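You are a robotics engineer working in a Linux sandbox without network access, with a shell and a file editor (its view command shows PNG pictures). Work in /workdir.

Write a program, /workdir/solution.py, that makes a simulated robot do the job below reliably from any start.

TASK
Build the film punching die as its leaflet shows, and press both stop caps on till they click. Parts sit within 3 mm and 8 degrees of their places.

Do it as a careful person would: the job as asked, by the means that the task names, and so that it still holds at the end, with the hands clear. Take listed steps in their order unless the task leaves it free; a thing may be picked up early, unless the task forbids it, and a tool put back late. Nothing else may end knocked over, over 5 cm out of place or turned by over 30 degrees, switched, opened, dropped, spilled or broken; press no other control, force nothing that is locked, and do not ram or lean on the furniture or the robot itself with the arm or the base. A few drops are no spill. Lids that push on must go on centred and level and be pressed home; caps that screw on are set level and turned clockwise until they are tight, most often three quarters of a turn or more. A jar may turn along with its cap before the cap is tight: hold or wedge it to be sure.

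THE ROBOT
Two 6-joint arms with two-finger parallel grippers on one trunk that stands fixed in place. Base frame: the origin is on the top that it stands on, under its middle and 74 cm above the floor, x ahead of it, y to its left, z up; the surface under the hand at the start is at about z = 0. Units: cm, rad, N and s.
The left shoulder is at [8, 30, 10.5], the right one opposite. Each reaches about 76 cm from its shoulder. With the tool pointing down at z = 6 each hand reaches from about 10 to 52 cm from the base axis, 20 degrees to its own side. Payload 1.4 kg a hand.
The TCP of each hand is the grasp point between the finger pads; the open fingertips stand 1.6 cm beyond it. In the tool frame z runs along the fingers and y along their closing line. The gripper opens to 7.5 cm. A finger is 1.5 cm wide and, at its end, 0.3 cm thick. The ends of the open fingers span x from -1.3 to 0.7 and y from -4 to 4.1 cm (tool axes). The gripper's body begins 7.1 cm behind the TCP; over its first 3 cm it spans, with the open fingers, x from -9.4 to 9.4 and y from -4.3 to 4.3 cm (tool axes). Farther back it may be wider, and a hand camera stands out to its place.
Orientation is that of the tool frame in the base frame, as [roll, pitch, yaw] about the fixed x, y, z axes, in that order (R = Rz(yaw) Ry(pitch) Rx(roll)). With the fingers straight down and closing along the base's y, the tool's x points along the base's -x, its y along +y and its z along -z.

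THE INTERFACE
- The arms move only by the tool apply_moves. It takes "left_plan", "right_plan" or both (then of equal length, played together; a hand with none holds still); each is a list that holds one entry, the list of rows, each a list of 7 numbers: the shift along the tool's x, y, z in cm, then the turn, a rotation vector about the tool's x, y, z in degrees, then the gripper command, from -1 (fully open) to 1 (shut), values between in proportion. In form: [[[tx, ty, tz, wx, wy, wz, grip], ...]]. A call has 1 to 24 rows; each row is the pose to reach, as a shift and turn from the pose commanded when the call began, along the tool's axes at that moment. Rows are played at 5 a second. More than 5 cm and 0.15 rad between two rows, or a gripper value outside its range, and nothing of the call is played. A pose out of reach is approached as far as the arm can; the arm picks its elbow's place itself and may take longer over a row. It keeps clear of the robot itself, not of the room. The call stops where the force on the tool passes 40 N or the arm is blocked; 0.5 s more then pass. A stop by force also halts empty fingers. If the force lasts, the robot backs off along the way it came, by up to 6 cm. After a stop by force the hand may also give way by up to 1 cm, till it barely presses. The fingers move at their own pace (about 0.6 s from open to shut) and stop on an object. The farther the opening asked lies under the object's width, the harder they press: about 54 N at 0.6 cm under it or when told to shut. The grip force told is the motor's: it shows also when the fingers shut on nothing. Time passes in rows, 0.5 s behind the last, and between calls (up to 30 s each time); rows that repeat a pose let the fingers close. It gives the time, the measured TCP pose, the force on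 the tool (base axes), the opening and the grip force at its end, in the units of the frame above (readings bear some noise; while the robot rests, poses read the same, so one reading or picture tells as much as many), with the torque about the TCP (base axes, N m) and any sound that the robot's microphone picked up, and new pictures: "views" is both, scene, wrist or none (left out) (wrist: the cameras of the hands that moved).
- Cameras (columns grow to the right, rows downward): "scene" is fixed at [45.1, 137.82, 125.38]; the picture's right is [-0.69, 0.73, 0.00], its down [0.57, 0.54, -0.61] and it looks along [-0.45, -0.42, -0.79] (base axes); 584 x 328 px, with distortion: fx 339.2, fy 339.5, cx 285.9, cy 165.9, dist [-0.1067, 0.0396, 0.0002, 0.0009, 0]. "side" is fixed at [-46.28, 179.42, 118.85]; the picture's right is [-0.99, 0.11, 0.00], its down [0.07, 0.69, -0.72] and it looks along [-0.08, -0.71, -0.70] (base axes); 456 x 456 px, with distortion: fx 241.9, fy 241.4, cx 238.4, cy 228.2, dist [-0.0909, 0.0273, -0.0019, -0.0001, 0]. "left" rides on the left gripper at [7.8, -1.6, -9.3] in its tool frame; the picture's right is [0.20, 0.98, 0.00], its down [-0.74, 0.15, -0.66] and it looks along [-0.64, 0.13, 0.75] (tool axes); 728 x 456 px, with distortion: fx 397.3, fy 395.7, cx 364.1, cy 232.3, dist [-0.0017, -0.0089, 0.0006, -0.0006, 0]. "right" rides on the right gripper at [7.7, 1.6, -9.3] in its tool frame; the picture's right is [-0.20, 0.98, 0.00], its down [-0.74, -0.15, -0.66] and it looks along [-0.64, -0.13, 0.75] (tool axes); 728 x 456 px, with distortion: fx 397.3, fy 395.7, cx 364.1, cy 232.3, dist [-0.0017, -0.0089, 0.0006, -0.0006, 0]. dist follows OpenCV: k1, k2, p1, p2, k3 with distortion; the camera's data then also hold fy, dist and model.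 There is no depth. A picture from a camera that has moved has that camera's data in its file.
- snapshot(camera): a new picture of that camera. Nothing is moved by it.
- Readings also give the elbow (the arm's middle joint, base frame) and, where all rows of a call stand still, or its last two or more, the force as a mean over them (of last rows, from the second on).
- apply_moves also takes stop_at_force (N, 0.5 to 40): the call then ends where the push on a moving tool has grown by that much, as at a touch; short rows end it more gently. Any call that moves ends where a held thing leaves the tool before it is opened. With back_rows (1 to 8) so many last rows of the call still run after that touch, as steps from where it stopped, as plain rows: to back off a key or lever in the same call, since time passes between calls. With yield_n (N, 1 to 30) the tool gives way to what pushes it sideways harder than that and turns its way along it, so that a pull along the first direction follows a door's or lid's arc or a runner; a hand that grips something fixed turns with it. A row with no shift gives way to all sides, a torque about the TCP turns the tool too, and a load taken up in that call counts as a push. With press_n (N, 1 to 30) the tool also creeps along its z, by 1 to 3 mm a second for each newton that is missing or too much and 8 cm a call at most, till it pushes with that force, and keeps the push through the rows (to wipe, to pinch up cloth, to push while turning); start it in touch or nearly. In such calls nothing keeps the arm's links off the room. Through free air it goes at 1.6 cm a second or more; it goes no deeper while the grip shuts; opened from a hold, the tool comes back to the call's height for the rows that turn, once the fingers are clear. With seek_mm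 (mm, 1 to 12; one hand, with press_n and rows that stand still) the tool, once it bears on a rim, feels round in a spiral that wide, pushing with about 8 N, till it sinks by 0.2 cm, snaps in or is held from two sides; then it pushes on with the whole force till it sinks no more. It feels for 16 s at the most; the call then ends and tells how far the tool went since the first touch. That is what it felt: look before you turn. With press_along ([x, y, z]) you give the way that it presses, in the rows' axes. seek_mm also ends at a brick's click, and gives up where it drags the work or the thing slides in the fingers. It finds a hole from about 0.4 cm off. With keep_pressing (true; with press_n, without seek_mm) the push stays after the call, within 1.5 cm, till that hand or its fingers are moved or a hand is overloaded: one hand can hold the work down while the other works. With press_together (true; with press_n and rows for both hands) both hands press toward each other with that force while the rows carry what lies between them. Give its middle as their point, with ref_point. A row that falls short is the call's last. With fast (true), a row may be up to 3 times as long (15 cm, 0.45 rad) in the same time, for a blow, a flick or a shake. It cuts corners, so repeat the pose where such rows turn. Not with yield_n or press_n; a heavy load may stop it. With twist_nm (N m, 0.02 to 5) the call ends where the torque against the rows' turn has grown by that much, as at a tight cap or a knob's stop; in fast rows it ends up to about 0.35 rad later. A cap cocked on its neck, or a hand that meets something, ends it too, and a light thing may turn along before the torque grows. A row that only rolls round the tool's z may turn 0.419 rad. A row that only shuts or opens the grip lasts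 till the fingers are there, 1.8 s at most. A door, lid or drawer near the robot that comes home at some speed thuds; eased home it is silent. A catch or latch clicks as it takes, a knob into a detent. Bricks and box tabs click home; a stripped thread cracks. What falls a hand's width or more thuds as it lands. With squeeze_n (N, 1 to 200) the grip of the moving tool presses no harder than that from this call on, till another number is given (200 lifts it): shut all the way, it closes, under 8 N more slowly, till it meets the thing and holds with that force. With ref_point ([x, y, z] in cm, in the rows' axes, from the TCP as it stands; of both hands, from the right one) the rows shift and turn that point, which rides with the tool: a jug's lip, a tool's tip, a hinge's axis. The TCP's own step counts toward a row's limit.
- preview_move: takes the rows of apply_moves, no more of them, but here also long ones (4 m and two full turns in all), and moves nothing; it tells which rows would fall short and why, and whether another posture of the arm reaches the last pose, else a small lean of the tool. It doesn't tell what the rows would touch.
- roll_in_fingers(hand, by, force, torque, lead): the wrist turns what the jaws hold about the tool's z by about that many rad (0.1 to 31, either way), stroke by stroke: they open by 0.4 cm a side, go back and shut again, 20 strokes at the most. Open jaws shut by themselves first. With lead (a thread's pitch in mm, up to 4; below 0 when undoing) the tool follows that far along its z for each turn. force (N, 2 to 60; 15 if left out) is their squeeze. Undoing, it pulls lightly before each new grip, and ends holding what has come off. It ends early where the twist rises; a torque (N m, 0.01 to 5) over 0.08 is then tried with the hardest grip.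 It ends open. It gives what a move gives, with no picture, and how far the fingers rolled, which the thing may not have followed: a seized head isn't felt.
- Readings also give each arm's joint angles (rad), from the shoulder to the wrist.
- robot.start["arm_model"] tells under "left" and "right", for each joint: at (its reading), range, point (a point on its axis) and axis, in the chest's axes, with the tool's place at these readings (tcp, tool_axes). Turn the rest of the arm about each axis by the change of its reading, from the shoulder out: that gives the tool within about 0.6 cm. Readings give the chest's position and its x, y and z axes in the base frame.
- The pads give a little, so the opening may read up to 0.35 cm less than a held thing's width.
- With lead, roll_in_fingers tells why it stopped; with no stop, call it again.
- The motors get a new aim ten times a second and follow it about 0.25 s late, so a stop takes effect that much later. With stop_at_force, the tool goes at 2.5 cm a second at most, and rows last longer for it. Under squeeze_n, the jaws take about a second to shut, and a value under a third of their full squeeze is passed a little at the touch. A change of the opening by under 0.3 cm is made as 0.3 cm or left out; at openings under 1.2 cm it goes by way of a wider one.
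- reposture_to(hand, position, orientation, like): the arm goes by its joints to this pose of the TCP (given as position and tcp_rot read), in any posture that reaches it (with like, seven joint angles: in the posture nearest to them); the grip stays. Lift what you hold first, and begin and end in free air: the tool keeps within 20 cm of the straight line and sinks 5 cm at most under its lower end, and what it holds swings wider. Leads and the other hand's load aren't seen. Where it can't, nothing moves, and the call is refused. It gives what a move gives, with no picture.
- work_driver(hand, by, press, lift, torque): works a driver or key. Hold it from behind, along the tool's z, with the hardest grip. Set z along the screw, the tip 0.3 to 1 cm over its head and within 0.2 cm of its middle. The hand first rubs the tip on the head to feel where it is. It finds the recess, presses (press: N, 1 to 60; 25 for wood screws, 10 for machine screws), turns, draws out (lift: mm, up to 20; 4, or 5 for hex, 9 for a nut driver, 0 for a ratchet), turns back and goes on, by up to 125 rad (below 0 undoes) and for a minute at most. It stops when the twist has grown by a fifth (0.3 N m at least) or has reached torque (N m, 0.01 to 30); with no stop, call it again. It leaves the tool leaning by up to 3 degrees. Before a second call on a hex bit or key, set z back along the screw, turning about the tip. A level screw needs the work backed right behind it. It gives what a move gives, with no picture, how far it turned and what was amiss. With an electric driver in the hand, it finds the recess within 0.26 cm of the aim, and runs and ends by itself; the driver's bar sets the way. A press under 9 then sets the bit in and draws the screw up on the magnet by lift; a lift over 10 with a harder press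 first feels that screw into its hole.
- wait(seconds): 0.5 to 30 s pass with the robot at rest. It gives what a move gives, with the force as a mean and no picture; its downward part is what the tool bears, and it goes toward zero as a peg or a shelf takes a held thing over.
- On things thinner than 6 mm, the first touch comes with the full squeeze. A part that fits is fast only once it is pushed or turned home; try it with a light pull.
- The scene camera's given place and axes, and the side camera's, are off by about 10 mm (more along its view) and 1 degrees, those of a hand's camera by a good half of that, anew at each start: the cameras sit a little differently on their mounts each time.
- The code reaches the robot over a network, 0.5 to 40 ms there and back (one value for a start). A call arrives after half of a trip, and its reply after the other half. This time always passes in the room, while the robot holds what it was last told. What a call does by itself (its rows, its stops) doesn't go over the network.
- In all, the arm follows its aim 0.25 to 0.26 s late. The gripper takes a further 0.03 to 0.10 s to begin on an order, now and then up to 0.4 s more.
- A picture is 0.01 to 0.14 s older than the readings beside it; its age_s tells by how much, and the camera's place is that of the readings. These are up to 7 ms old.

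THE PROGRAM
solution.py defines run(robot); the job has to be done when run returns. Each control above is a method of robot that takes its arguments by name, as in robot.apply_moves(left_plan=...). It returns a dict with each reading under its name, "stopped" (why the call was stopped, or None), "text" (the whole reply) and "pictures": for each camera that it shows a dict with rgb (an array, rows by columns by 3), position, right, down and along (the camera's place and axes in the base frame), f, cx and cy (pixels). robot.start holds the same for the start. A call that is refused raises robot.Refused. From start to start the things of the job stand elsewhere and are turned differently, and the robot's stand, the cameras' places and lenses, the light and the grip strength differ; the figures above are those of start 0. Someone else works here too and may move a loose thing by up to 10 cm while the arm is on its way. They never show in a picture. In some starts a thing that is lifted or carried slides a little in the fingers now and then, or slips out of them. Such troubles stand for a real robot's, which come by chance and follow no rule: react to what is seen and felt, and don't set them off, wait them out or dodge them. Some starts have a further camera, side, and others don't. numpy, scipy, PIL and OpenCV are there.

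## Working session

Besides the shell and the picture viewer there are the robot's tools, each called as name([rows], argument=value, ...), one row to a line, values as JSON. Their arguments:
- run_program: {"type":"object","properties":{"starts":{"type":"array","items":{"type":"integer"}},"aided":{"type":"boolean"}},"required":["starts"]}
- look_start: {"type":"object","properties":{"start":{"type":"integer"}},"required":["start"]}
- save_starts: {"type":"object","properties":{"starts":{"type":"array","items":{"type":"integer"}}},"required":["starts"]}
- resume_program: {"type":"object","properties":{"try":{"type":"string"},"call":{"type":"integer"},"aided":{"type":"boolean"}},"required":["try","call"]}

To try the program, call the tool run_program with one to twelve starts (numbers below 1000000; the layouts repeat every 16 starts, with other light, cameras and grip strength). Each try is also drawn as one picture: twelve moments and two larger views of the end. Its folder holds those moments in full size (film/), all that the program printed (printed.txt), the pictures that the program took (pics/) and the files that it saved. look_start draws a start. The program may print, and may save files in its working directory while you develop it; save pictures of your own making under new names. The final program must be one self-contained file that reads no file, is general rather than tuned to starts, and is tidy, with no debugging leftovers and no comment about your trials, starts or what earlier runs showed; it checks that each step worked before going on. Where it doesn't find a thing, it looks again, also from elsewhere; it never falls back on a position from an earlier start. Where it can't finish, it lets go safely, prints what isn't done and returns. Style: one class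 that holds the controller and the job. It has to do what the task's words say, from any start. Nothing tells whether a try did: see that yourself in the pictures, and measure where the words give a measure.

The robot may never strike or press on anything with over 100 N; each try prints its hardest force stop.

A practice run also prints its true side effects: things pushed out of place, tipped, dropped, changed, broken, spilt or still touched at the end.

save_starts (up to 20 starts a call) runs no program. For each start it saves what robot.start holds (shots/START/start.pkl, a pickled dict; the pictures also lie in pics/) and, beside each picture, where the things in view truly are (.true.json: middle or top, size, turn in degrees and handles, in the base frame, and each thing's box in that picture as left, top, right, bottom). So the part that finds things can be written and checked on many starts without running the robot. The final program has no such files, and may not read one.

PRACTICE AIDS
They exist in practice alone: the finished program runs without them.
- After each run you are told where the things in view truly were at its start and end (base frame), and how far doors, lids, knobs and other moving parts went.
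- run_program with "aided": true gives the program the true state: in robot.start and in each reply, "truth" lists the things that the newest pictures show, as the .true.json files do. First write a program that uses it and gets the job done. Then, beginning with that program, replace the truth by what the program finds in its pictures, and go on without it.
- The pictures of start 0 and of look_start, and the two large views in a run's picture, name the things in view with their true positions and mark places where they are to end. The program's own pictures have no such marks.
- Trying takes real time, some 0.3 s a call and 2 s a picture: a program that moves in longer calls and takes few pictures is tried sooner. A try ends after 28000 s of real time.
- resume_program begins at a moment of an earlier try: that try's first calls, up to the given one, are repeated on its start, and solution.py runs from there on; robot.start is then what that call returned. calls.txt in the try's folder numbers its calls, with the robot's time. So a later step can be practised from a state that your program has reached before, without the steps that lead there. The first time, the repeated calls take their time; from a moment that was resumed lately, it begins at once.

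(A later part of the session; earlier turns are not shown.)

```bash
cd /workdir; cat src/a_head.py src/b_shapes.py src/c_vision.py
```

```text
"""Builds the film punching die: dowels, die plate, guide plate, punches, springs, top plate, caps.

All measuring is done with the hand cameras, by fitting the edges of part models to the pictures.
The same fits calibrate the arms, whose readings are some degrees off. Units: cm, rad, N.
"""
from types import SimpleNamespace as Bag

import cv2
import numpy as np
from scipy.optimize import least_squares
from scipy.spatial import ConvexHull
from scipy.spatial.transform import Rotation

HANDS = ("left", "right")
UP = np.array([0.0, 0.0, 1.0])
DEG = np.pi / 180


# ---------------------------------------------------------------- frames

def frame(turn=(0, 0, 0), place=(0, 0, 0)):
    """A 4 x 4 pose from a rotation vector or matrix and a position."""
    pose = np.eye(4)
    turn = np.asarray(turn, float)
    pose[:3, :3] = turn if turn.ndim == 2 else cv2.Rodrigues(turn)[0]
    pose[:3, 3] = place
    return pose


def flat(x, y, yaw=0.0, z=0.0):
    return frame((0, 0, yaw), (x, y, z))


def shift(x=0.0, y=0.0, z=0.0):
    return frame(place=(x, y, z))


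def inv(pose):
    out = np.zeros_like(pose)
    out[..., :3, :3] = np.swapaxes(pose[..., :3, :3], -1, -2)
    out[..., :3, 3:] = -out[..., :3, :3] @ pose[..., :3, 3:]
    out[..., 3, 3] = 1
    return out


def carry(pose, points):
    return np.asarray(points) @ pose[:3, :3].T + pose[:3, 3]


def turn_of(matrix):
    return Rotation.from_matrix(matrix.reshape(-1, 3, 3)).as_rotvec().reshape(matrix.shape[:-1])


def twist(pose):
    """Position and rotation vector of one pose or of many."""
    return np.concatenate([pose[..., :3, 3], turn_of(pose[..., :3, :3])], -1)


def untwist(x):
    return frame(x[3:], x[:3])


def yaw_of(pose):
    return np.arctan2(pose[1, 0], pose[0, 0])


def norm(v):
    return np.linalg.norm(v, axis=-1)


def unit(v):
    return v / (norm(v)[..., None] + 1e-12)


# ---------------------------------------------------------------- shapes
# A shape has sharp edges (sample points and directions), rods (upright cylinders, whose outline
# depends on the eye) and convex solids (half-spaces) that hide things and stand in the way.

def new_shape():
    return Bag(points=np.zeros((0, 3)), ways=np.zeros((0, 3)), rods=[], solids=[], corners=np.zeros((0, 3)))


def add_line(shape, a, b, gap=0.3):
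    a, b = np.array(a, float), np.array(b, float)
    count = max(3, int(norm(b - a) / gap))
    along = np.arange(1, count + 1)[:, None] / (count + 1)
    shape.points = np.vstack([shape.points, a + along * (b - a)])
    shape.ways = np.vstack([shape.ways, np.tile(unit(b - a), (count, 1))])


def oblong(x, y, length, width):
    return np.array([(x + a * length / 2, y + b * width / 2) for a, b in ((-1, -1), (1, -1), (1, 1), (-1, 1))])


def circle(x, y, radius, count=16):
    angle = np.arange(count) * 2 * np.pi / count
    return np.c_[x + radius * np.cos(angle), y + radius * np.sin(angle)]


def add_outline(shape, outline, z, gap=0.25):
    for a, b in zip(outline, np.roll(outline, -1, 0)):
        add_line(shape, (*a, z), (*b, z), gap)


def add_ring(shape, x, y, radius, z, count=16):
    ring = circle(0, 0, 1, count)
    shape.points = np.vstack([shape.points, np.c_[ring * radius + (x, y), np.full(count, z)]])
    shape.ways = np.vstack([shape.ways, np.c_[-ring[:, 1], ring[:, 0], np.zeros(count)]])


def add_solid(shape, corners):
    shape.solids.append(np.unique(ConvexHull(corners).equations.round(6), axis=0))
    shape.corners = np.vstack([shape.corners, corners])


def add_prism(shape, outline, low, high):
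    add_solid(shape, np.array([(x, y, z) for x, y in outline for z in (low, high)]))


def add_block(shape, length, width, low, high, gap, foot=True, posts=False):
    outline = oblong(0, 0, length, width)
    add_prism(shape, outline, low, high)
    add_outline(shape, outline, high, gap)
    if foot:
        add_outline(shape, outline, low, gap * (1 if posts else 2))
    if posts:
        for x, y in outline:
            add_line(shape, (x, y, low), (x, y, high), gap)


def add_rod(shape, x, y, radius, low, high, gap=0.2):
    shape.rods.append((x, y, radius, np.linspace(low, high, max(3, int((high - low) / gap)) + 2)[1:-1]))
    add_prism(shape, circle(x, y, radius), low, high)


BASE_TOP, PILLAR_TOP, PILLAR_Y, DOWEL_Y = 2.2, 8.5, 7.8, 5.0
RACK_TOP, RACK_DOWELS = 1.6, ((-2.6, 2.4), (-2.6, -2.4))
WINDOW_AT, SQUARE_AT, PILOT_AT = (1.95, -0.7), (-1.3, -0.2), (-3.3, 0.9)
PUNCH_TALL, SHANK = 3.3, 1.5


def base_shape():
    shape = new_shape()
    add_block(shape, 8.4, 19.2, 0.6, BASE_TOP, 0.45, foot=False)
    add_prism(shape, oblong(0, 0, 9.0, 19.8), 0, 0.6)
    for side in (-1, 1):
        add_rod(shape, 0, side * PILLAR_Y, 0.6, BASE_TOP, PILLAR_TOP - 0.15, 0.45)
        add_ring(shape, 0, side * PILLAR_Y, 0.45, PILLAR_TOP)
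        add_ring(shape, 0, side * DOWEL_Y, 0.42, BASE_TOP, 20)
        for x in (-3.2, 3.2):
            add_ring(shape, x, side * 8.4, 0.35, BASE_TOP + 0.03, 12)
    return shape


def rack_shape():
    shape = new_shape()
    add_block(shape, 8.8, 13.2, 0, RACK_TOP, 0.45)
    add_outline(shape, oblong(2.4, 4.2, 2.27, 2.66), RACK_TOP)
    add_outline(shape, oblong(2.4, -0.4, 1.16, 1.16), RACK_TOP)
    add_ring(shape, 2.4, -4.4, 0.375, RACK_TOP, 12)
    for y in (-5.6, 5.6):
        add_ring(shape, -3.4, y, 0.35, RACK_TOP + 0.03, 12)
    return shape


def plate_shape(thick):
    shape = new_shape()
    add_block(shape, 12.0, 5.6, 0, thick, 0.4)
    for x in (-DOWEL_Y, DOWEL_Y):
        add_ring(shape, x, 0, 0.43, thick)
    add_outline(shape, oblong(*WINDOW_AT, 2.56, 2.18), thick)
    add_outline(shape, oblong(*SQUARE_AT, 1.06, 1.06), thick, 0.2)
    add_ring(shape, *PILOT_AT, 0.32, thick, 12)
    return shape


def top_plate_shape():
    shape = new_shape()
    add_block(shape, 18.4, 4.8, 0, 1.2, 0.45)
    for x in (-PILLAR_Y, PILLAR_Y):
        add_ring(shape, x, 0, 0.64, 1.2, 24)
    return shape


def dowel_shape():
    shape = new_shape()
    add_rod(shape, 0, 0, 0.4, 0.12, 3.88)
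    add_ring(shape, 0, 0, 0.28, 4.0)
    add_ring(shape, 0, 0, 0.4, 0.12)
    return shape


def block_punch_shape(length, width):
    """Its sides mirror what is round them, so it is mostly the top that counts."""
    shape = new_shape()
    for size, low, high in ((0, SHANK, PUNCH_TALL - 0.06), (0.5, 0, SHANK)):
        outline = oblong(0, 0, length - size, width - size)
        add_prism(shape, outline, low, high)
        add_outline(shape, outline, low, 0.6)
    add_outline(shape, oblong(0, 0, length, width), PUNCH_TALL - 0.06, 0.1)
    return shape


def pilot_shape():
    shape = new_shape()
    add_rod(shape, 0, 0, 0.65, SHANK, PUNCH_TALL - 0.1, 0.5)
    add_rod(shape, 0, 0, 0.3, 0, SHANK, 0.5)
    add_ring(shape, 0, 0, 0.65, PUNCH_TALL - 0.1, 44)
    return shape


def spring_shape():
    shape = new_shape()
    add_rod(shape, 0, 0, 1.02, 0.15, 3.6)
    add_ring(shape, 0, 0, 1.05, 3.6, 24)
    add_ring(shape, 0, 0, 1.02, 0.15, 24)
    return shape


def cap_shape():
    shape = new_shape()
    add_rod(shape, 0, 0, 1.0, 0, 1.5)
    add_ring(shape, 0, 0, 0.75, 1.8, 20)
    add_ring(shape, 0, 0, 1.0, 1.5, 24)
    add_ring(shape, 0, 0, 1.0, 0, 24)
    return shape


TIP = 1.6
# Cuts through a finger: height over its tip, front x, back x, thickness.
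FINGER = np.array([(0.0, 0.7, -0.8, 0.174), (2.674, 0.728, -3.1, 0.638), (6.0, 0.763, -6.2, 2.012), (8.7, 0.8, -9.4, 3.1)])


def hand_shape(opening, margin=0.08):
    """The gripper as something that hides things from its own camera, in the tool frame."""
    shape = new_shape()
    for side in (-1, 1):
        for cuts in (FINGER[:2], FINGER[1:]):
            add_solid(shape, np.array([(x, side * (opening / 2 + y), TIP - h + margin * (h == 0)) for h, front, back, thick in cuts
                                       for x in (front + margin, back - margin) for y in (-0.1 - margin, thick + margin)]))
    add_prism(shape, oblong(-4.2, 0, 10.6, 14), -10, -5.3)
    return shape


def finger_outline(opening):
    """The edges of the fingers that stand out against the background."""
    shape = new_shape()
    for side in (-1, 1):
        pad = side * opening / 2
        outer = [(front, pad + side * thick, TIP - h) for h, front, _, thick in FINGER]
        add_line(shape, outer[0], outer[1], 0.15)
        add_line(shape, outer[1], outer[2], 0.25)
        add_line(shape, (0.7, pad, TIP + 0.018), (0.7, pad + side * 0.2, TIP + 0.018))
        if opening > 5:
            add_line(shape, (-1.134, pad, TIP - 0.3), (-3.839, pad + side * 0.017, TIP - 4))
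            add_line(shape, (0.6, pad - side * 0.1, TIP), (-0.5, pad - side * 0.1, TIP), 0.2)
    return shape


def edge_samples(shape, eye):
    points, ways = [shape.points], [shape.ways]
    for x, y, radius, heights in shape.rods:
        toward = eye[:2] - (x, y)
        spread = np.arccos(min(1.0, radius / norm(toward)))
        for angle in np.arctan2(toward[1], toward[0]) + np.array([-spread, spread]):
            points.append(np.c_[np.tile((x + radius * np.cos(angle), y + radius * np.sin(angle)), (len(heights), 1)), heights])
            ways.append(np.tile(UP, (len(heights), 1)))
    return np.vstack(points), np.vstack(ways)


def hidden(shape, pose, eye, points):
    """Which of the points a shape hides from the eye."""
    back = inv(pose)
    eye, rays = carry(back, eye), (points - eye) @ pose[:3, :3]
    out = np.zeros(len(points), bool)
    for planes in shape.solids:
        slope = rays @ planes[:, :3].T
        cross = -(planes[:, :3] @ eye + planes[:, 3] + 0.02) / np.where(np.abs(slope) < 1e-9, 1e-9, slope)
        enter = np.where(slope <= -1e-9, cross, 0).max(1)
        leave = np.where(slope > -1e-9, cross, 1).min(1)
        out |= np.maximum(enter, 0) < np.minimum(leave, 1)
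    return out


def gap_to(shape, pose, points):
    """How far the points lie outside a shape. Heights are known best, so a gap over it counts fourfold."""
    local = carry(inv(pose), points)
    weights = [1 + 3 * (planes[:, :3] @ pose[2, :3] > 0.9) for planes in shape.solids]
    return np.min([((local @ planes[:, :3].T + planes[:, 3]) * weight).max(-1) for planes, weight in zip(shape.solids, weights)], 0)


def hand_points(opening):
    """Points on the fingers and on the underside of the gripper and its camera, in the tool frame."""
    points = [(x, y, -7.1) for x in np.linspace(-9.4, 9.4, 13) for y in np.linspace(-4.3, 4.3, 6)]
    for h in (0, 0.5, 1.1, 1.8, 2.7, 3.6, 4.7, 6, 7.3):
        front, back, thick = (np.interp(h, FINGER[:, 0], FINGER[:, k]) for k in (1, 2, 3))
        points += [(x, side * (opening / 2 + y), TIP - h) for x in np.linspace(back, front, 3 + int(h)) for y in (-0.1, thick) for side in (-1, 1)]
    return np.array(points)


def kind(shape, colour, top, outline, turns):
    """What a thing looks like from above: its colour, the height and outline of its top, and in how
    many turns it looks alike (0: round)."""
    return Bag(shape=shape, colour=colour, top=top, outline=outline, turns=turns)


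KINDS = {
    "base": kind(base_shape(), "pale", BASE_TOP, oblong(0, 0, 8.4, 19.2), 2),
    "rack": kind(rack_shape(), "pale", RACK_TOP, oblong(0, 0, 8.8, 13.2), 1),
    "dowel": kind(dowel_shape(), "pale", 4.0, circle(0, 0, 0.4), 0),
    "die plate": kind(plate_shape(1.0), "dark", 1.0, oblong(0, 0, 12, 5.6), 1),
    "guide plate": kind(plate_shape(0.8), "yellow", 0.8, oblong(0, 0, 12, 5.6), 1),
    "pilot punch": kind(pilot_shape(), "pale", PUNCH_TALL, circle(0, 0, 0.65), 0),
    "square punch": kind(block_punch_shape(1.5, 1.5), "pale", PUNCH_TALL, oblong(0, 0, 1.5, 1.5), 4),
    "window punch": kind(block_punch_shape(3.0, 2.6), "pale", PUNCH_TALL, oblong(0, 0, 3.0, 2.6), 2),
    "spring": kind(spring_shape(), "yellow", 3.6, circle(0, 0, 1.05), 0),
    "top plate": kind(top_plate_shape(), "red", 1.2, oblong(0, 0, 18.4, 4.8), 2),
    "cap": kind(cap_shape(), "dark", 1.6, circle(0, 0, 1.0), 0),
}


# ---------------------------------------------------------------- fitting edges

PEAKS = 4


def new_view(picture):
    """A picture without its lens distortion."""
    lens = np.array([(picture["f"], 0, picture["cx"]), (0, picture.get("fy", picture["f"]), picture["cy"]), (0, 0, 1)])
    maps = cv2.initUndistortRectifyMap(lens, np.array(picture.get("dist", np.zeros(5)), float), None, lens, picture["rgb"].shape[1::-1], cv2.CV_32FC1)
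    axes = Rotation.from_matrix(np.array([picture["right"], picture["down"], picture["along"]]).T).as_matrix()
    return Bag(rgb=cv2.remap(picture["rgb"].astype(np.float32), *maps, cv2.INTER_CUBIC, borderMode=cv2.BORDER_REPLICATE), lens=lens,
               given=frame(axes, picture["position"]))


def project(view, camera, points):
    """Pixels of points, and whether they are in the picture."""
    local = (points - camera[:3, 3]) @ camera[:3, :3] @ view.lens.T
    pixels = local[..., :2] / np.maximum(local[..., 2:], 1e-3)
    return pixels, (local[..., 2] > 1) & (pixels > 4).all(-1) & (pixels < np.array(view.rgb.shape[1::-1]) - 5).all(-1)


def sample(image, pixels, how=cv2.INTER_LINEAR):
    return cv2.remap(image, pixels.astype(np.float32), None, how, borderMode=cv2.BORDER_REPLICATE)


def in_sight(view, camera, points, blockers):
    seen = project(view, camera, points)[1]
    for shape, pose in blockers:
        if seen.any():
            seen[seen] = ~hidden(shape, pose, camera[:3, 3], points[seen])
    return seen


def edge_profiles(view, camera, movers, blockers, origin, reach):
    """For each edge sample in sight: how a twist about origin shifts it across its edge, and the
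    places and strengths of the picture's clearest edges along that line."""
    points, ways = [], []
    for shape, pose in movers:
        local = edge_samples(shape, carry(inv(pose), camera[:3, 3]))
        points.append(carry(pose, local[0]))
        ways.append(local[1] @ pose[:3, :3].T)
    points, ways = np.vstack(points), np.vstack(ways)
    seen = in_sight(view, camera, points, blockers + movers)
    points, ways = points[seen], ways[seen]
    steps = np.arange(-2 * reach - 4, 2 * reach + 5) * 0.5
    if not len(points):
        return np.zeros((0, 6)), np.zeros((0, PEAKS)), np.zeros((0, PEAKS))
    pixels = project(view, camera, points)[0]
    slopes = np.stack([(project(view, camera, points + 0.01 * axis)[0] - pixels) / 0.01 for axis in np.eye(3)], -1)
    along = unit((slopes @ ways[:, :, None])[..., 0])
    across = np.c_[-along[:, 1], along[:, 0]]
    pull = (across[:, None] @ slopes)[:, 0]
    jacobian = np.c_[pull @ origin[:3, :3], np.cross(points - origin[:3, 3], pull) @ origin[:3, :3]]
    colour = sum(sample(view.rgb, (pixels + k * along)[:, None] + steps[:, None] * across[:, None], cv2.INTER_CUBIC) for k in (-1, 0, 1)) / 3
    slope = norm(colour[:, 4:] - colour[:, :-4] + colour[:, 3:-1] - colour[:, 1:-3]) / 3
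    before, here, after = slope[:, :-2], slope[:, 1:-1], slope[:, 2:]
    contrast = here / (0.02 * norm(colour[:, 3:-3]) + 2.5)
    strength = np.where((here >= before) & (here > after), np.clip(np.log(contrast + 1e-3) / 2 + 0.25, 0, 1), 0)
    place = steps[3:-3] + 0.25 * np.clip((before - after) / np.minimum(before - 2 * here + after, -1e-6), -1, 1)
    best = np.argsort(-strength, 1)[:, :PEAKS]
    return jacobian, np.take_along_axis(place, best, 1), np.take_along_axis(strength, best, 1)


def fit(sights, origin, spread, seed=0):
    """Moves shapes together till their edges lie on those of the pictures.

    sights are (view, camera pose, movers, blockers), the last two lists of (shape, pose); spread is how far
    the movers may be off (six standard deviations about origin). Gives the move, the twist x that it
    is, its information matrix, the count of edge samples and the share of them that found an edge.
    """
    random = np.random.default_rng(seed)
    prior = np.diag(1 / np.square(spread))
    x = np.zeros(6)

    def measure(reach):
        move = origin @ untwist(x) @ inv(origin)
        rows = [edge_profiles(view, camera, [(shape, move @ pose) for shape, pose in movers], blockers, move @ origin, reach)
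                for view, camera, movers, blockers in sights]
        return [np.vstack(part) for part in zip(*rows)]

    def settle(starts, widths):
        """Runs all starts downhill at once on the edges found, and gives the best."""
        pairs = (jacobian[:, :, None] * jacobian[:, None]).reshape(-1, 36)
        for width in widths:
            miss = place - (starts @ jacobian.T)[..., None]
            match = strength * np.exp(-0.5 * np.square(miss / width))
            weight = match / (match.sum(-1, keepdims=True) + 0.15) / max(0.5, width) ** 2
            info = (weight.sum(-1) @ pairs).reshape(-1, 6, 6)
            slope = (weight * miss).sum(-1) @ jacobian - (x + starts) @ prior
            starts = starts + np.linalg.solve(info + prior, slope[..., None])[..., 0]
        match = np.sqrt(strength) * np.exp(-0.5 * np.square((place - (starts @ jacobian.T)[..., None]) / 0.7))
        best = (match.max(-1).sum(-1) - 0.5 * np.square((x + starts) / spread).sum(-1)).argmax()
        return starts[best], info[best], np.minimum(1.4 * match[best].max(-1), 1).mean()

    failed = Bag(move=np.eye(4), x=np.zeros(6), info=np.zeros((6, 6)), count=0, share=0.0)
    jacobian = measure(2)[0]
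    if len(jacobian) < 12:
        return failed
    scale = np.clip(np.sqrt(np.mean(np.square(jacobian * spread).sum(1))), 1, 25)
    for scale in (scale, max(1, scale / 3), 0):
        jacobian, place, strength = measure(int(2.5 * scale) + 4)
        if len(jacobian) < 12:
            return failed
        starts = np.zeros((60 if scale else 1, 6))
        if scale:
            cover = np.linalg.inv(prior + jacobian.T @ jacobian / (len(jacobian) * (1.5 * scale) ** 2))
            starts[1:] = random.standard_normal((len(starts) - 1, 6)) @ np.linalg.cholesky(cover).T
        step, info, share = settle(starts, np.geomspace(max(1.0, 0.45 * scale), 0.7, 7))
        x = x + step
    return Bag(move=origin @ untwist(x) @ inv(origin), x=x, info=info, count=len(place), share=share)


# ---------------------------------------------------------------- finding things by their colour

COLOURS = ("bench", "pale", "dark", "yellow", "red", "other")


def bench_colour(views):
    logs = np.log(np.concatenate([cv2.blur(view.rgb, (3, 3))[:200:4, ::4].reshape(-1, 3) for view in views]).clip(0) + 8)
    blue = (logs[:, 2] - logs[:, 0] > 0.25) & (logs[:, 2] - logs[:, 1] > 0.05)
    return np.median(logs[blue] if blue.any() else logs, 0)


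def colour_labels(view, bench, blockers):
    """For each pixel 1 + its index in COLOURS, or 0 where the blockers (in the camera's frame) hide it."""
    logs = np.log(np.maximum(cv2.GaussianBlur(view.rgb, (0, 0), 0.8), 0) + 8) - bench.astype(np.float32)
    red, green, blue = np.moveaxis(logs, -1, 0)
    warm, light = red - blue, logs.mean(-1)
    plain = (np.abs(warm) < 0.1) & (np.abs(light) < 0.6)
    light -= np.median(light[plain]) if plain.mean() > 0.05 else 0
    labels = np.select([red - green > 0.9, (warm > 1.1) & (green - blue > 0.55), (light < -1.1) | (light < -0.33) & (warm > 0.12),
                        (warm > 0.25) & (red - green > 0.08), (warm < 0.25) & (green - blue < 0.14)], [5, 4, 3, 2, 1], 6).astype(np.uint8)
    rows, columns = np.mgrid[0:labels.shape[0]:4, 0:labels.shape[1]:4] + 1.5
    rays = 13 * np.c_[columns.ravel(), rows.ravel(), np.ones(rows.size)] @ np.linalg.inv(view.lens).T
    mask = np.any([hidden(shape, pose, np.zeros(3), 1.3 * rays) for shape, pose in blockers], 0).reshape(rows.shape).astype(np.uint8)
    labels[cv2.resize(cv2.dilate(mask, None), labels.shape[::-1], interpolation=cv2.INTER_NEAREST) > 0] = 0
    return labels


def new_grid(low, high, cell):
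    return Bag(low=np.array(low, float), cell=cell, size=tuple(int(n) for n in np.subtract(high, low) / cell))


def from_above(view, camera, image, grid, z):
    """An image of a view laid onto a grid at height z (rows along y, columns along x)."""
    back = inv(camera)
    plane = np.array([(grid.cell, 0, grid.low[0]), (0, grid.cell, grid.low[1]), (0, 0, z), (0, 0, 1)])
    warp = view.lens @ back[:3] @ plane
    out = cv2.warpPerspective(image, warp, grid.size, flags=cv2.INTER_LINEAR | cv2.WARP_INVERSE_MAP)
    depth = warp[2, 0] * np.arange(grid.size[0]) + warp[2, 1] * np.arange(grid.size[1])[:, None] + warp[2, 2]
    out[(depth < 1) | (depth > 60)] = 0
    return out


def colour_map(sights, colour, grid, z):
    """From 1, where all views that see a cell show this colour, to -1; 0 where none sees it."""
    total = np.zeros(grid.size[::-1] + (2,), np.float32)
    for view, camera in sights:
        votes = np.stack([view.labels == COLOURS.index(colour) + 1, view.labels > 0], -1).astype(np.float32)
        total += from_above(view, camera, votes, grid, z)
    return (2 * total[..., 0] - total[..., 1]) / np.maximum(total[..., 1], 1)


def find_outline(chart, grid, outline, turns, most=4, least=0.9):
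    """Where an outline covers a patch of a colour map and no more: (score up to 2, x, y, yaw), best first."""
    radius = norm(outline).max()
    half = int((radius + 1) / grid.cell) + 1
    rim = cv2.getStructuringElement(cv2.MORPH_ELLIPSE, (2 * max(2, int(0.5 / grid.cell)) + 1,) * 2)
    span = np.pi / 2 if turns == 4 else np.pi
    yaws = np.linspace(0, span, int(span * min(radius / 0.2, 10)), endpoint=False) if turns else [0.0]
    best, angle = np.full(chart.shape, -2, np.float32), np.zeros(chart.shape)
    for yaw in yaws:
        inside = np.zeros((2 * half + 1,) * 2, np.uint8)
        corners = outline @ flat(0, 0, yaw)[:2, :2].T / grid.cell
        corners -= 0.4 * unit(corners)
        cv2.fillConvexPoly(inside, np.rint((corners + half) * 16).astype(np.int32), 1, shift=4)
        ring = cv2.dilate(inside, rim) - inside
        score = cv2.filter2D(chart, -1, inside / inside.sum() - ring / ring.sum(), borderType=cv2.BORDER_CONSTANT)
        angle[score > best] = yaw
        best = np.maximum(best, score)
    found = []
    while len(found) < most and best.max() > least:
        row, column = np.unravel_index(best.argmax(), best.shape)
        found.append((best[row, column], *(grid.low + grid.cell * np.array([column, row])), angle[row, column]))
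        cv2.circle(best, (int(column), int(row)), int(0.8 * radius / grid.cell) + 2, -2, -1)
    return found
```

```bash
cd /workdir; cat src/d_arm.py src/d_grasps.py src/e_control.py
```

```text
# ---------------------------------------------------------------- arm model

JOINTS = [0, 1, 3, 4, 5, 6]
# An arm's errors: each joint's offset, its sag for each N m, and a twist of the hand on its flange.
USUAL_ERRORS = np.r_[np.zeros(6), np.array([0, 0.15, 0.15, 0.8, 0.8, 0]) * DEG, np.zeros(6)]
ERROR_SPREAD = np.r_[np.full(6, 2.5 * DEG), np.array([0.01, 0.15, 0.15, 0.5, 0.5, 0.01]) * DEG, np.full(3, 0.3), np.full(3, 0.3 * DEG)]
JOINT_PLAY = np.array([0.1, 0.1, 0.1, 0.15, 0.15, 0.15]) * DEG


def new_arm(start, hand):
    model, chest = start["arm_model"][hand], np.array(start["chest position"])
    axes = unit(np.array(model["axis"])[JOINTS])
    low, high = np.array(model["range"])[JOINTS].T
    tool = frame(Rotation.from_matrix(np.array(model["tool_axes"]).T).as_matrix(), np.array(model["tcp"]) + chest)
    return Bag(zero=np.array(model["at"])[JOINTS], low=low, high=high, axes=axes, points=np.array(model["point"])[JOINTS] + chest,
               crosses=np.cross(np.eye(3), axes[:, None]), tool=tool, errors=USUAL_ERRORS.copy())


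def forward(arm, joints):
    """Tool pose, joint axes and points on them, for one set of joint angles or for many."""
    joints = np.asarray(joints, float)
    turn = np.broadcast_to(np.eye(3), joints.shape[:-1] + (3, 3))
    place, axes, points = np.zeros(joints.shape[:-1] + (3,)), [], []
    for k in range(6):
        axes.append(turn @ arm.axes[k])
        points.append(turn @ arm.points[k] + place)
        angle = (joints[..., k] - arm.zero[k])[..., None, None]
        turn = turn @ (np.eye(3) + np.sin(angle) * arm.crosses[k] + (1 - np.cos(angle)) * arm.crosses[k] @ arm.crosses[k])
        place = points[-1] - turn @ arm.points[k]
    pose = np.zeros(joints.shape[:-1] + (4, 4))
    pose[..., :3, :3], pose[..., :3, 3], pose[..., 3, 3] = turn, place, 1
    return pose @ arm.tool, np.stack(axes, -2), np.stack(points, -2)


def inverse(arm, goal, joints=None, low=None, high=None):
    """Joint angles for one tool pose or for many, and how far each stays off (cm)."""
    low, high = (arm.low, arm.high) if low is None else (low, high)
    if joints is None:
        heading = np.arctan2(goal[..., 1, 3] - arm.points[0, 1], goal[..., 0, 3] - arm.points[0, 0])
        roll = (heading - np.arctan2(goal[..., 1, 1], goal[..., 0, 1]) + np.pi / 2 + np.pi) % (2 * np.pi) - np.pi
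        joints = np.zeros(heading.shape + (6,)) + (0, 0.5, 1.6, 1.0, 1.57, 0)
        joints[..., 0], joints[..., 5] = heading * arm.axes[0, 2], np.clip(-roll * np.sign(arm.axes[5, 2]), -2, 2)
    joints = np.zeros(goal.shape[:-2] + (6,)) + joints
    for _ in range(25):
        pose, axes, points = forward(arm, joints)
        turn = turn_of(goal[..., :3, :3] @ np.swapaxes(pose[..., :3, :3], -1, -2))
        miss = np.concatenate([goal[..., :3, 3] - pose[..., :3, 3], 20 * turn], -1)
        if norm(miss).max() < 1e-3:
            break
        slopes = np.concatenate([np.cross(axes, pose[..., None, :3, 3] - points), 20 * axes], -1)
        step = np.linalg.solve(slopes @ np.swapaxes(slopes, -1, -2) + np.eye(6), slopes @ miss[..., None])[..., 0]
        joints = np.clip(joints + step / np.maximum(1, np.abs(step).max(-1, keepdims=True) / 0.4), low, high)
    return joints, norm(miss)


def gravity(arm, joints):
    """About the torques (N m) that the arm's own weight puts on its joints."""
    pose, axes, points = forward(arm, joints)
    middles = (points[..., 1:5, :] + points[..., 2:, :]) / 2
    centres = np.concatenate([middles, (pose @ (-3.0, 0, -10, 1))[..., None, :3]], -2)
    weights = np.triu(np.ones((6, 6)))[:, 1:] * (14.7, 9.8, 4.4, 3.9, 7.8)
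    levers = weights @ centres - weights.sum(1)[:, None] * points
    return (np.cross(levers, -UP) * axes).sum(-1) / 100


def true_tool(arm, joints, errors=None, torques=None):
    """Where the tool is when the joints read so."""
    errors = arm.errors if errors is None else errors
    torques = gravity(arm, joints) if torques is None else torques
    return forward(arm, joints + errors[:6] + errors[6:12] * torques)[0] @ untwist(errors[12:])


def joints_for(arm, goal, joints=None):
    """What the joints must read for the tool to be at one pose or many, and how far it stays off."""
    bias = arm.errors[:6] + arm.errors[6:12] * gravity(arm, arm.zero if joints is None else joints)
    goal = goal @ inv(untwist(arm.errors[12:]))
    true, miss = inverse(arm, goal, None if joints is None else joints + bias, arm.low + bias - 0.02, arm.high + bias + 0.02)
    joints = true - arm.errors[:6] - arm.errors[6:12] * gravity(arm, true - bias)
    return joints, miss + 30 * np.maximum(0, np.maximum(arm.low - joints, joints - arm.high).max(-1))


def play_about(arm, joints, origin):
    """Covariance of the twist about origin that the joints' play causes."""
    _, axes, points = forward(arm, joints)
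    effect = np.c_[np.cross(axes, origin[:3, 3] - points) @ origin[:3, :3], axes @ origin[:3, :3]] * JOINT_PLAY[:, None]
    return effect.T @ effect + np.diag(np.square([0.02] * 3 + [0.03 * DEG] * 3))


def new_sighting(arm, view, camera, mark, pose, info):
    """A mark's pose as one picture shows it, with its weights."""
    cover = np.linalg.inv(info + np.diag(1 / np.square([3, 3, 3, 0.3, 0.3, 0.3]))) + play_about(arm, view.joints, pose)
    return Bag(hand=view.hand, joints=view.joints, torques=gravity(arm, view.joints), mark=mark, seen=inv(camera) @ pose,
               weights=np.linalg.inv(np.linalg.cholesky(cover)), miss=0.0)


def calibrate(arms, sightings):
    """Fits the arms' errors and the places of the marks (things that lie flat) to all sightings."""
    marks = list({id(s.mark): s.mark for s in sightings}.values())
    index = {id(mark): k for k, mark in enumerate(marks)}
    size = len(USUAL_ERRORS)
    groups = []
    for k, hand in enumerate(HANDS):
        own = [s for s in sightings if s.hand == hand]
        if own:
            groups.append(Bag(arm=arms[hand], own=own, span=slice(k * size, (k + 1) * size), marks=[index[id(s.mark)] for s in own],
                              **{name: np.array([getattr(s, name) for s in own]) for name in ("joints", "torques", "seen", "weights")}))

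    def misses(x):
        poses = np.array([flat(*place) for place in x[2 * size:].reshape(-1, 3)])
        seen = [true_tool(g.arm, g.joints, x[g.span], g.torques) @ g.arm.mount @ g.seen for g in groups]
        return np.vstack([(g.weights @ twist(inv(pose) @ poses[g.marks])[..., None])[..., 0] for g, pose in zip(groups, seen)])

    x = np.concatenate([arms[hand].errors for hand in HANDS] + [(*mark.pose[:2, 3], yaw_of(mark.pose)) for mark in marks])
    usual = np.r_[USUAL_ERRORS, USUAL_ERRORS, x[2 * size:]]
    prior = np.diag(1 / np.square(np.r_[ERROR_SPREAD, ERROR_SPREAD, np.full(3 * len(marks), 30.0)]))
    for _ in range(12):
        miss = misses(x)
        slopes = np.stack([(misses(x + 1e-5 * way) - miss).ravel() / 1e-5 for way in np.eye(len(x))], 1)
        scale = max(4.0, 1.5 * np.median(norm(miss)))
        weight = np.repeat(1 / (1 + np.square(norm(miss) / scale)), 6)
        normal = slopes.T @ (slopes * weight[:, None]) + prior
        step = np.linalg.solve(normal, prior @ (usual - x) - slopes.T @ (weight * miss.ravel()))
        x = x + step
        if step @ normal @ step < 0.5:
            break
    for sighting, miss in zip([s for g in groups for s in g.own], norm(misses(x))):
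        sighting.miss = miss
    for g in groups:
        g.arm.errors = x[g.span]
    for mark, place in zip(marks, x[2 * size:].reshape(-1, 3)):
        mark.pose = flat(*place)


# ---------------------------------------------------------------- grasps and seats

DOWN = frame((0, np.pi, 0))
OVER_PARTS = 5.0
PITCHES = (0.0, 0.17, -0.17, 0.35, -0.35, 0.55, -0.55)


def grasps_of(name, height, squeeze):
    """All ways to take a standing part from above, with the fingertips at a height over its foot."""
    kind = KINDS[name]
    size = np.ptp(kind.outline, axis=0)
    long = size[0] > 7
    yaws = np.arange(0, 360, 180 if long else 90 if kind.turns else 15) * DEG
    ways = np.array([(yaw, pitch, slide) for yaw in yaws for pitch in PITCHES for slide in ((0, -2.5, 2.5) if long else (0,))])
    poses = np.array([flat(0, 0, yaw, height + 0.7 * abs(np.sin(pitch))) @ shift(slide - 0.6 * np.tan(pitch)) @ frame((0, -pitch, 0)) @ DOWN @ shift(z=-TIP)
                      for yaw, pitch, slide in ways])
    apart = (ways[:, None, 0] - ways[:, 0]) * kind.turns / (2 * np.pi)
    alike = (np.abs(ways[:, None, 1:] - ways[:, 1:]).max(-1) < 1e-6) & (np.abs(apart - np.rint(apart)) < 1e-6)
    return Bag(poses=poses, widths=np.where(np.abs(np.sin(ways[:, 0])) > 0.9, *size), costs=3 * np.abs(ways[:, 1]) + 0.4 * np.abs(ways[:, 2]),
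               alike=alike, height=height, squeeze=squeeze)


GRASPS = {name: grasps_of(name, height, squeeze) for name, height, squeeze in (
    ("dowel", 2.2, 200), ("die plate", 0.4, 200), ("guide plate", 0.35, 200), ("pilot punch", SHANK + 0.6, 200), ("square punch", SHANK + 0.6, 200),
    ("window punch", SHANK + 0.6, 200), ("spring", 2.2, 20), ("top plate", 0.45, 200), ("cap", 0.65, 20))}
PLATE_SEAT = flat(0, 0, -np.pi / 2)
# The leaflet's steps: the part, its seat in the base's frame, and how far over the seat it meets its guide.
STEPS = (
    ("dowel", flat(0, DOWEL_Y, 0, 0.8), 1.4),
    ("dowel", flat(0, -DOWEL_Y, 0, 0.8), 1.4),
    ("die plate", PLATE_SEAT @ shift(z=BASE_TOP), 2.6),
    ("guide plate", PLATE_SEAT @ shift(z=BASE_TOP + 1.0), 1.6),
    ("pilot punch", PLATE_SEAT @ shift(*PILOT_AT, 4.0 - SHANK), SHANK),
    ("square punch", PLATE_SEAT @ shift(*SQUARE_AT, 4.0 - SHANK), SHANK),
    ("window punch", PLATE_SEAT @ shift(*WINDOW_AT, 4.0 - SHANK), SHANK),
    ("spring", flat(0, PILLAR_Y, 0, BASE_TOP), PILLAR_TOP - BASE_TOP),
    ("spring", flat(0, -PILLAR_Y, 0, BASE_TOP), PILLAR_TOP - BASE_TOP),
    ("top plate", PLATE_SEAT @ shift(z=6.0), PILLAR_TOP - 6.0),
    ("cap", flat(0, PILLAR_Y, 0, 7.2), PILLAR_TOP - 7.2),
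    ("cap", flat(0, -PILLAR_Y, 0, 7.2), PILLAR_TOP - 7.2),
)


# ---------------------------------------------------------------- the controller and the job

HOME = np.array([0.0, -0.3, 1.62, 1.44, 1.57, 0.0])
TRAVEL = np.array([-0.1, 1.7, 1.44, 1.57])
# Views from above: the side that the camera looks to, and the arm's heading (inward is positive).
SWEEP = ((1, -0.2), (1, 0.4), (1, 0.85), (-1, 1.15), (-1, 0.6), (-1, 0.0))
OUTER_SWEEP = ((-1, -0.6), (-1, -1.2), (1, -1.5), (1, -0.85))
MARKS = ("base", "rack", "die plate", "guide plate", "top plate")
LOOSE = ("top plate", "guide plate", "die plate", "window punch", "spring", "spring", "cap", "cap", "square punch", "pilot punch")
GOOD_FIT = 0.75
REGRASP_COST = 4.0


def overhead(side, heading):
    return HOME + (heading, 0, 0, 0, -0.43 * side, 1.9 * side)


def nearest_alike(name, pose, to):
    """Of the poses in which a thing looks the same, the one turned most like another."""
    turned = yaw_of(inv(pose) @ to)
    step = 2 * np.pi / KINDS[name].turns if KINDS[name].turns else 1e-9
    return pose @ flat(0, 0, np.rint(turned / step) * step)


class DieBuilder:
    def __init__(self, robot):
        self.robot = robot
        self.arms = {hand: new_arm(robot.start, hand) for hand in HANDS}
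        self.things, self.sightings, self.heard = [], [], ""
        self.read(robot.start)
        for hand, arm in self.arms.items():
            arm.hand, arm.aim, arm.grip, arm.held, arm.bench = hand, arm.joints, -1.0, None, None
            arm.mount = inv(forward(arm, arm.joints)[0]) @ new_view(robot.start["pictures"][hand]).given

    # ------------------------------------------------------------ moving

    def read(self, reply):
        self.reply = reply
        self.heard += reply.get("text", "")
        for hand, arm in self.arms.items():
            if hand + "_position" in reply:
                pose = frame(Rotation.from_euler("xyz", reply[hand + "_tcp_rot"]).as_matrix(), reply[hand + "_position"])
                arm.joints = inverse(arm, pose, np.array(reply[hand + "_joint angles"])[JOINTS], arm.low - 0.1, arm.high + 0.1)[0]
                arm.opening, arm.force = reply[hand + "_gripper_width"], np.array(reply[hand + "_ft_force"])

    @staticmethod
    def rows(arm, start, path):
        steps = twist(inv(forward(arm, start)[0]) @ forward(arm, np.array(path))[0])
        return [[[*map(float, step[:3]), *map(float, step[3:] / DEG), arm.grip] for step in steps]]

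    def play(self, arm, path, **options):
        """Plays a list of joint angles, one a row. True if the arm was not stopped on the way."""
        for first in range(0, len(path), 24):
            part = path[first:first + 24]
            self.read(self.robot.apply_moves(**{arm.hand + "_plan": self.rows(arm, arm.aim, part)}, views="none", **options))
            if self.reply["stopped"] or "out of reach" in self.reply["text"]:
                arm.aim = arm.joints
                return False
            arm.aim = part[-1]
        return True

    @staticmethod
    def swing(arm, start, end, pace=1.0):
        """Rows that turn the joints evenly from start to end, easing in and out."""
        poses = forward(arm, np.linspace(start, end, 21))[0]
        steps = twist(inv(poses[:-1]) @ poses[1:])
        count = int(20 * 1.3 * max(norm(steps[:, :3]).max() / 4.8, norm(steps[:, 3:]).max() / 0.145) / pace) + 1
        speed = np.minimum(1, np.minimum(np.arange(count) + 1, count - np.arange(count)) / (1 + min(3, count // 4)))
        return [start + (end - start) * part for part in np.cumsum(speed) / speed.sum()]

    @staticmethod
    def line(arm, start, end, step=1.5):
        """Rows that take the tool straight from start to end."""
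        first, last = forward(arm, np.array([start, end]))[0]
        whole = twist(inv(first) @ last)
        parts = np.linspace(0, 1, int(max(norm(whole[:3]) / step, norm(whole[3:]) / 0.08)) + 2)[1:]
        poses = np.array([first @ untwist(whole * part) for part in parts])
        return list(inverse(arm, poses, start + np.outer(parts, end - start), arm.low - 0.1, arm.high + 0.1)[0])

    def open_to(self, arm, opening, **options):
        arm.grip = float(np.clip(1 - opening / 3.75, -1, 1))
        self.play(arm, [arm.aim] * 4, **options)

    # ------------------------------------------------------------ looking

    def look(self, arm):
        """A picture of the resting hand's camera, with the place that the calibration gives it."""
        view = new_view(self.robot.snapshot(camera=arm.hand)["pictures"][arm.hand])
        view.hand, view.joints, view.opening, view.labels = arm.hand, arm.joints, arm.opening, None
        view.riders = [(hand_shape(arm.opening + 0.5, 0), np.eye(4)), (arm.held.kind.shape, arm.hold)] if arm.held else [(hand_shape(arm.opening), np.eye(4))]
        self.settle_view(view)
        return view

    def settle_view(self, view):
        view.tool = true_tool(self.arms[view.hand], view.joints)
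        view.camera = view.tool @ self.arms[view.hand].mount

    def labelled(self, view):
        if view.labels is None:
            arm = self.arms[view.hand]
            view.labels = colour_labels(view, arm.bench, [(shape, inv(arm.mount) @ pose) for shape, pose in view.riders])
        return view, view.camera

    def sight(self, view, movers, without=()):
        """What fit takes: these shapes in a view, with the hand and the other things in front of them."""
        blockers = [(shape, view.tool @ pose) for shape, pose in view.riders]
        blockers += [(t.kind.shape, t.pose) for t in self.things if t.state not in ("held", "lost") and all(t is not other for other in without)
                     and min(norm(t.pose[:2, 3] - pose[:2, 3]) for _, pose in movers) < 22]
        return view, view.camera, movers, blockers

    def fit_thing(self, view, name, pose, spread, without=()):
        found = fit([self.sight(view, [(KINDS[name].shape, pose)], without)], pose, np.array(spread))
        found.pose = found.move @ pose
        return found

    def named(self, name, state=None):
        return [t for t in self.things if t.name == name and state in (None, t.state)]

    def add_thing(self, name, pose, state="loose"):
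        self.things.append(Bag(name=name, kind=KINDS[name], pose=pose, state=state, mark=Bag(pose=pose), on=None, set_down=False))
        return self.things[-1]

    def note_sighting(self, view, thing, found):
        self.sightings.append(new_sighting(self.arms[view.hand], view, view.camera, thing.mark, found.pose, found.info))

    def recalibrate(self):
        """Fits the arms and marks anew; what sits on the base or the rack goes along with it."""
        calibrate(self.arms, self.sightings)
        for thing in self.things:
            if thing.name in MARKS and thing.state in ("fixed", "loose") and thing.mark:
                for rider in self.things:
                    if rider.on is thing:
                        rider.pose = thing.mark.pose @ inv(thing.pose) @ rider.pose
                thing.pose = thing.mark.pose

    # ------------------------------------------------------------ the survey

    def sweep(self, arm, stations):
        views = []
        for k, station in enumerate(stations):
            arm.grip = 1.0 if k % 2 else -1.0
            goal = overhead(*station)
            if self.play(arm, self.swing(arm, arm.aim, goal) + [goal] * 2):
                views.append(self.look(arm))
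        return views

    def find_mount(self, arm, views):
        """Finds where the camera sits on the hand from the outline of the fingers, open and shut."""
        mount = inv(forward(arm, views[0].joints)[0]) @ views[0].given
        sights = []
        for group in ([v for v in views if v.opening > 5], [v for v in views if v.opening < 5]):
            mean = Bag(lens=group[0].lens, rgb=np.mean([v.rgb for v in group], 0))
            sights.append((mean, mount, [(finger_outline(np.mean([v.opening for v in group])), np.eye(4))], []))
        best = max((fit(sights, mount, np.array([0.7] * 3 + [0.6 * DEG] * 3), seed) for seed in range(3)), key=lambda found: found.share)
        arm.mount, arm.bench = inv(best.move) @ mount, bench_colour(views)

    def spot_marks(self, views):
        """Seeks the large things in each view by itself, as long as the arms are not calibrated."""
        for view in views:
            self.settle_view(view)
            grid = new_grid((0, view.camera[1, 3] - 36), (54, view.camera[1, 3] + 36), 0.4)
            for name in MARKS:
                kind = KINDS[name]
                chart = colour_map([self.labelled(view)], kind.colour, grid, kind.top)
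                fits = [self.fit_thing(view, name, flat(x, y, yaw + flip), (0.5, 0.5, 1.2, 0.06, 0.06, 0.04), self.things)
                        for _, x, y, yaw in find_outline(chart, grid, kind.outline, kind.turns, 2, 1.1) for flip in (0, np.pi)[:3 - kind.turns]]
                found = max(fits, key=lambda f: f.share * (f.count > 90), default=None)
                if found and found.share > GOOD_FIT + 0.03 and found.count > 90:
                    known = self.named(name)
                    pose = nearest_alike(name, found.pose, known[0].pose if known else np.eye(4))
                    thing = known[0] if known else self.add_thing(name, flat(*pose[:2, 3], yaw_of(pose)), "fixed" if name in MARKS[:2] else "loose")
                    self.note_sighting(view, thing, self.fit_thing(view, name, pose, (0.05, 0.05, 0.1, 0.005, 0.005, 0.005), self.things))

    def measure_marks(self, view, slack=1.0):
        """Notes where a view shows the large things whose places are known."""
        for thing in self.things:
            if thing.name in MARKS and thing.state in ("fixed", "loose") and thing.mark and norm(thing.pose[:2, 3] - view.camera[:2, 3]) < 45:
                found = self.fit_thing(view, thing.name, thing.pose, slack * np.array([0.3, 0.3, 0.3, 0.012, 0.012, 0.012]), [thing])
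                if found.share > GOOD_FIT and found.count > 70:
                    self.note_sighting(view, thing, found)

    def bench_beyond(self, arm, station, views):
        """Whether the views show bench under and beyond the place of the hand at a station."""
        place = forward(arm, overhead(*station))[0][:2, 3]
        place = place + 7 * unit(place - arm.points[0, :2])
        return colour_map([self.labelled(v) for v in views], "bench", new_grid(place - 6, place + 6, 0.5), 0).mean() > 0

    def survey(self):
        """Looks over the bench with both hands and calibrates them on what they see."""
        views = []
        for arm in self.arms.values():
            self.play(arm, self.swing(arm, arm.aim, HOME))
        for arm in self.arms.values():
            own = self.sweep(arm, SWEEP)
            if arm.bench is None:
                self.find_mount(arm, own)
            self.spot_marks(own)
            if any(np.sign(arm.points[0, 1]) * base.pose[1, 3] > 15 for base in self.named("base")):
                for station in OUTER_SWEEP:
                    if not self.bench_beyond(arm, station, own):
                        break
                    own += self.sweep(arm, [station])
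                self.spot_marks(own[len(SWEEP):])
            self.play(arm, self.swing(arm, arm.aim, HOME))
            views += own
        if self.sightings:
            self.recalibrate()
            self.sightings = []
            for view in views:
                self.settle_view(view)
                self.measure_marks(view, 1.5)
            self.recalibrate()
        for view in views:
            self.settle_view(view)
        return views

    # ------------------------------------------------------------ finding the parts

    def candidates(self, name, views, grid, without=()):
        """Places where the views show such a part standing free on the bench: (merit, pose), best first."""
        kind, sights = KINDS[name], [self.labelled(view) for view in views]
        chart, bench = (colour_map(sights, colour, grid, z) for colour, z in ((kind.colour, kind.top), ("bench", 0.5)))
        out = []
        for score, x, y, yaw in find_outline(chart, grid, kind.outline, kind.turns, 10, 0.7):
            around = carry(flat(x, y, yaw), np.c_[kind.outline + 1.5 * unit(kind.outline), np.zeros(len(kind.outline))])[:, :2]
            if sample(bench, (around[None] - grid.low) / grid.cell).mean() < -0.3:
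                continue
            near = sorted(views, key=lambda view: norm(view.camera[:2, 3] - (x, y)))
            for flip in (0, np.pi)[:1 + (kind.turns == 1)]:
                pose = flat(x, y, yaw + flip)
                fits = [self.fit_thing(view, name, pose, (0.3, 0.3, 0.1, 0.003, 0.003, 0.1 if kind.turns else 1e-3), without)
                        for view in near if in_sight(view, view.camera, pose[None, :3, 3], [])[0]]
                fits = [f for f in fits if f.count]
                if fits:
                    weights = np.array([f.count * (0.01 + f.share) ** 4 for f in fits])
                    move = np.average([f.x for f in fits], 0, weights)
                    share = np.average([f.share for f in fits], weights=[f.count for f in fits])
                    out.append((score / 2 + share, pose @ flat(move[0], move[1], move[5])))
        return sorted(out, key=lambda item: -item[0])
```

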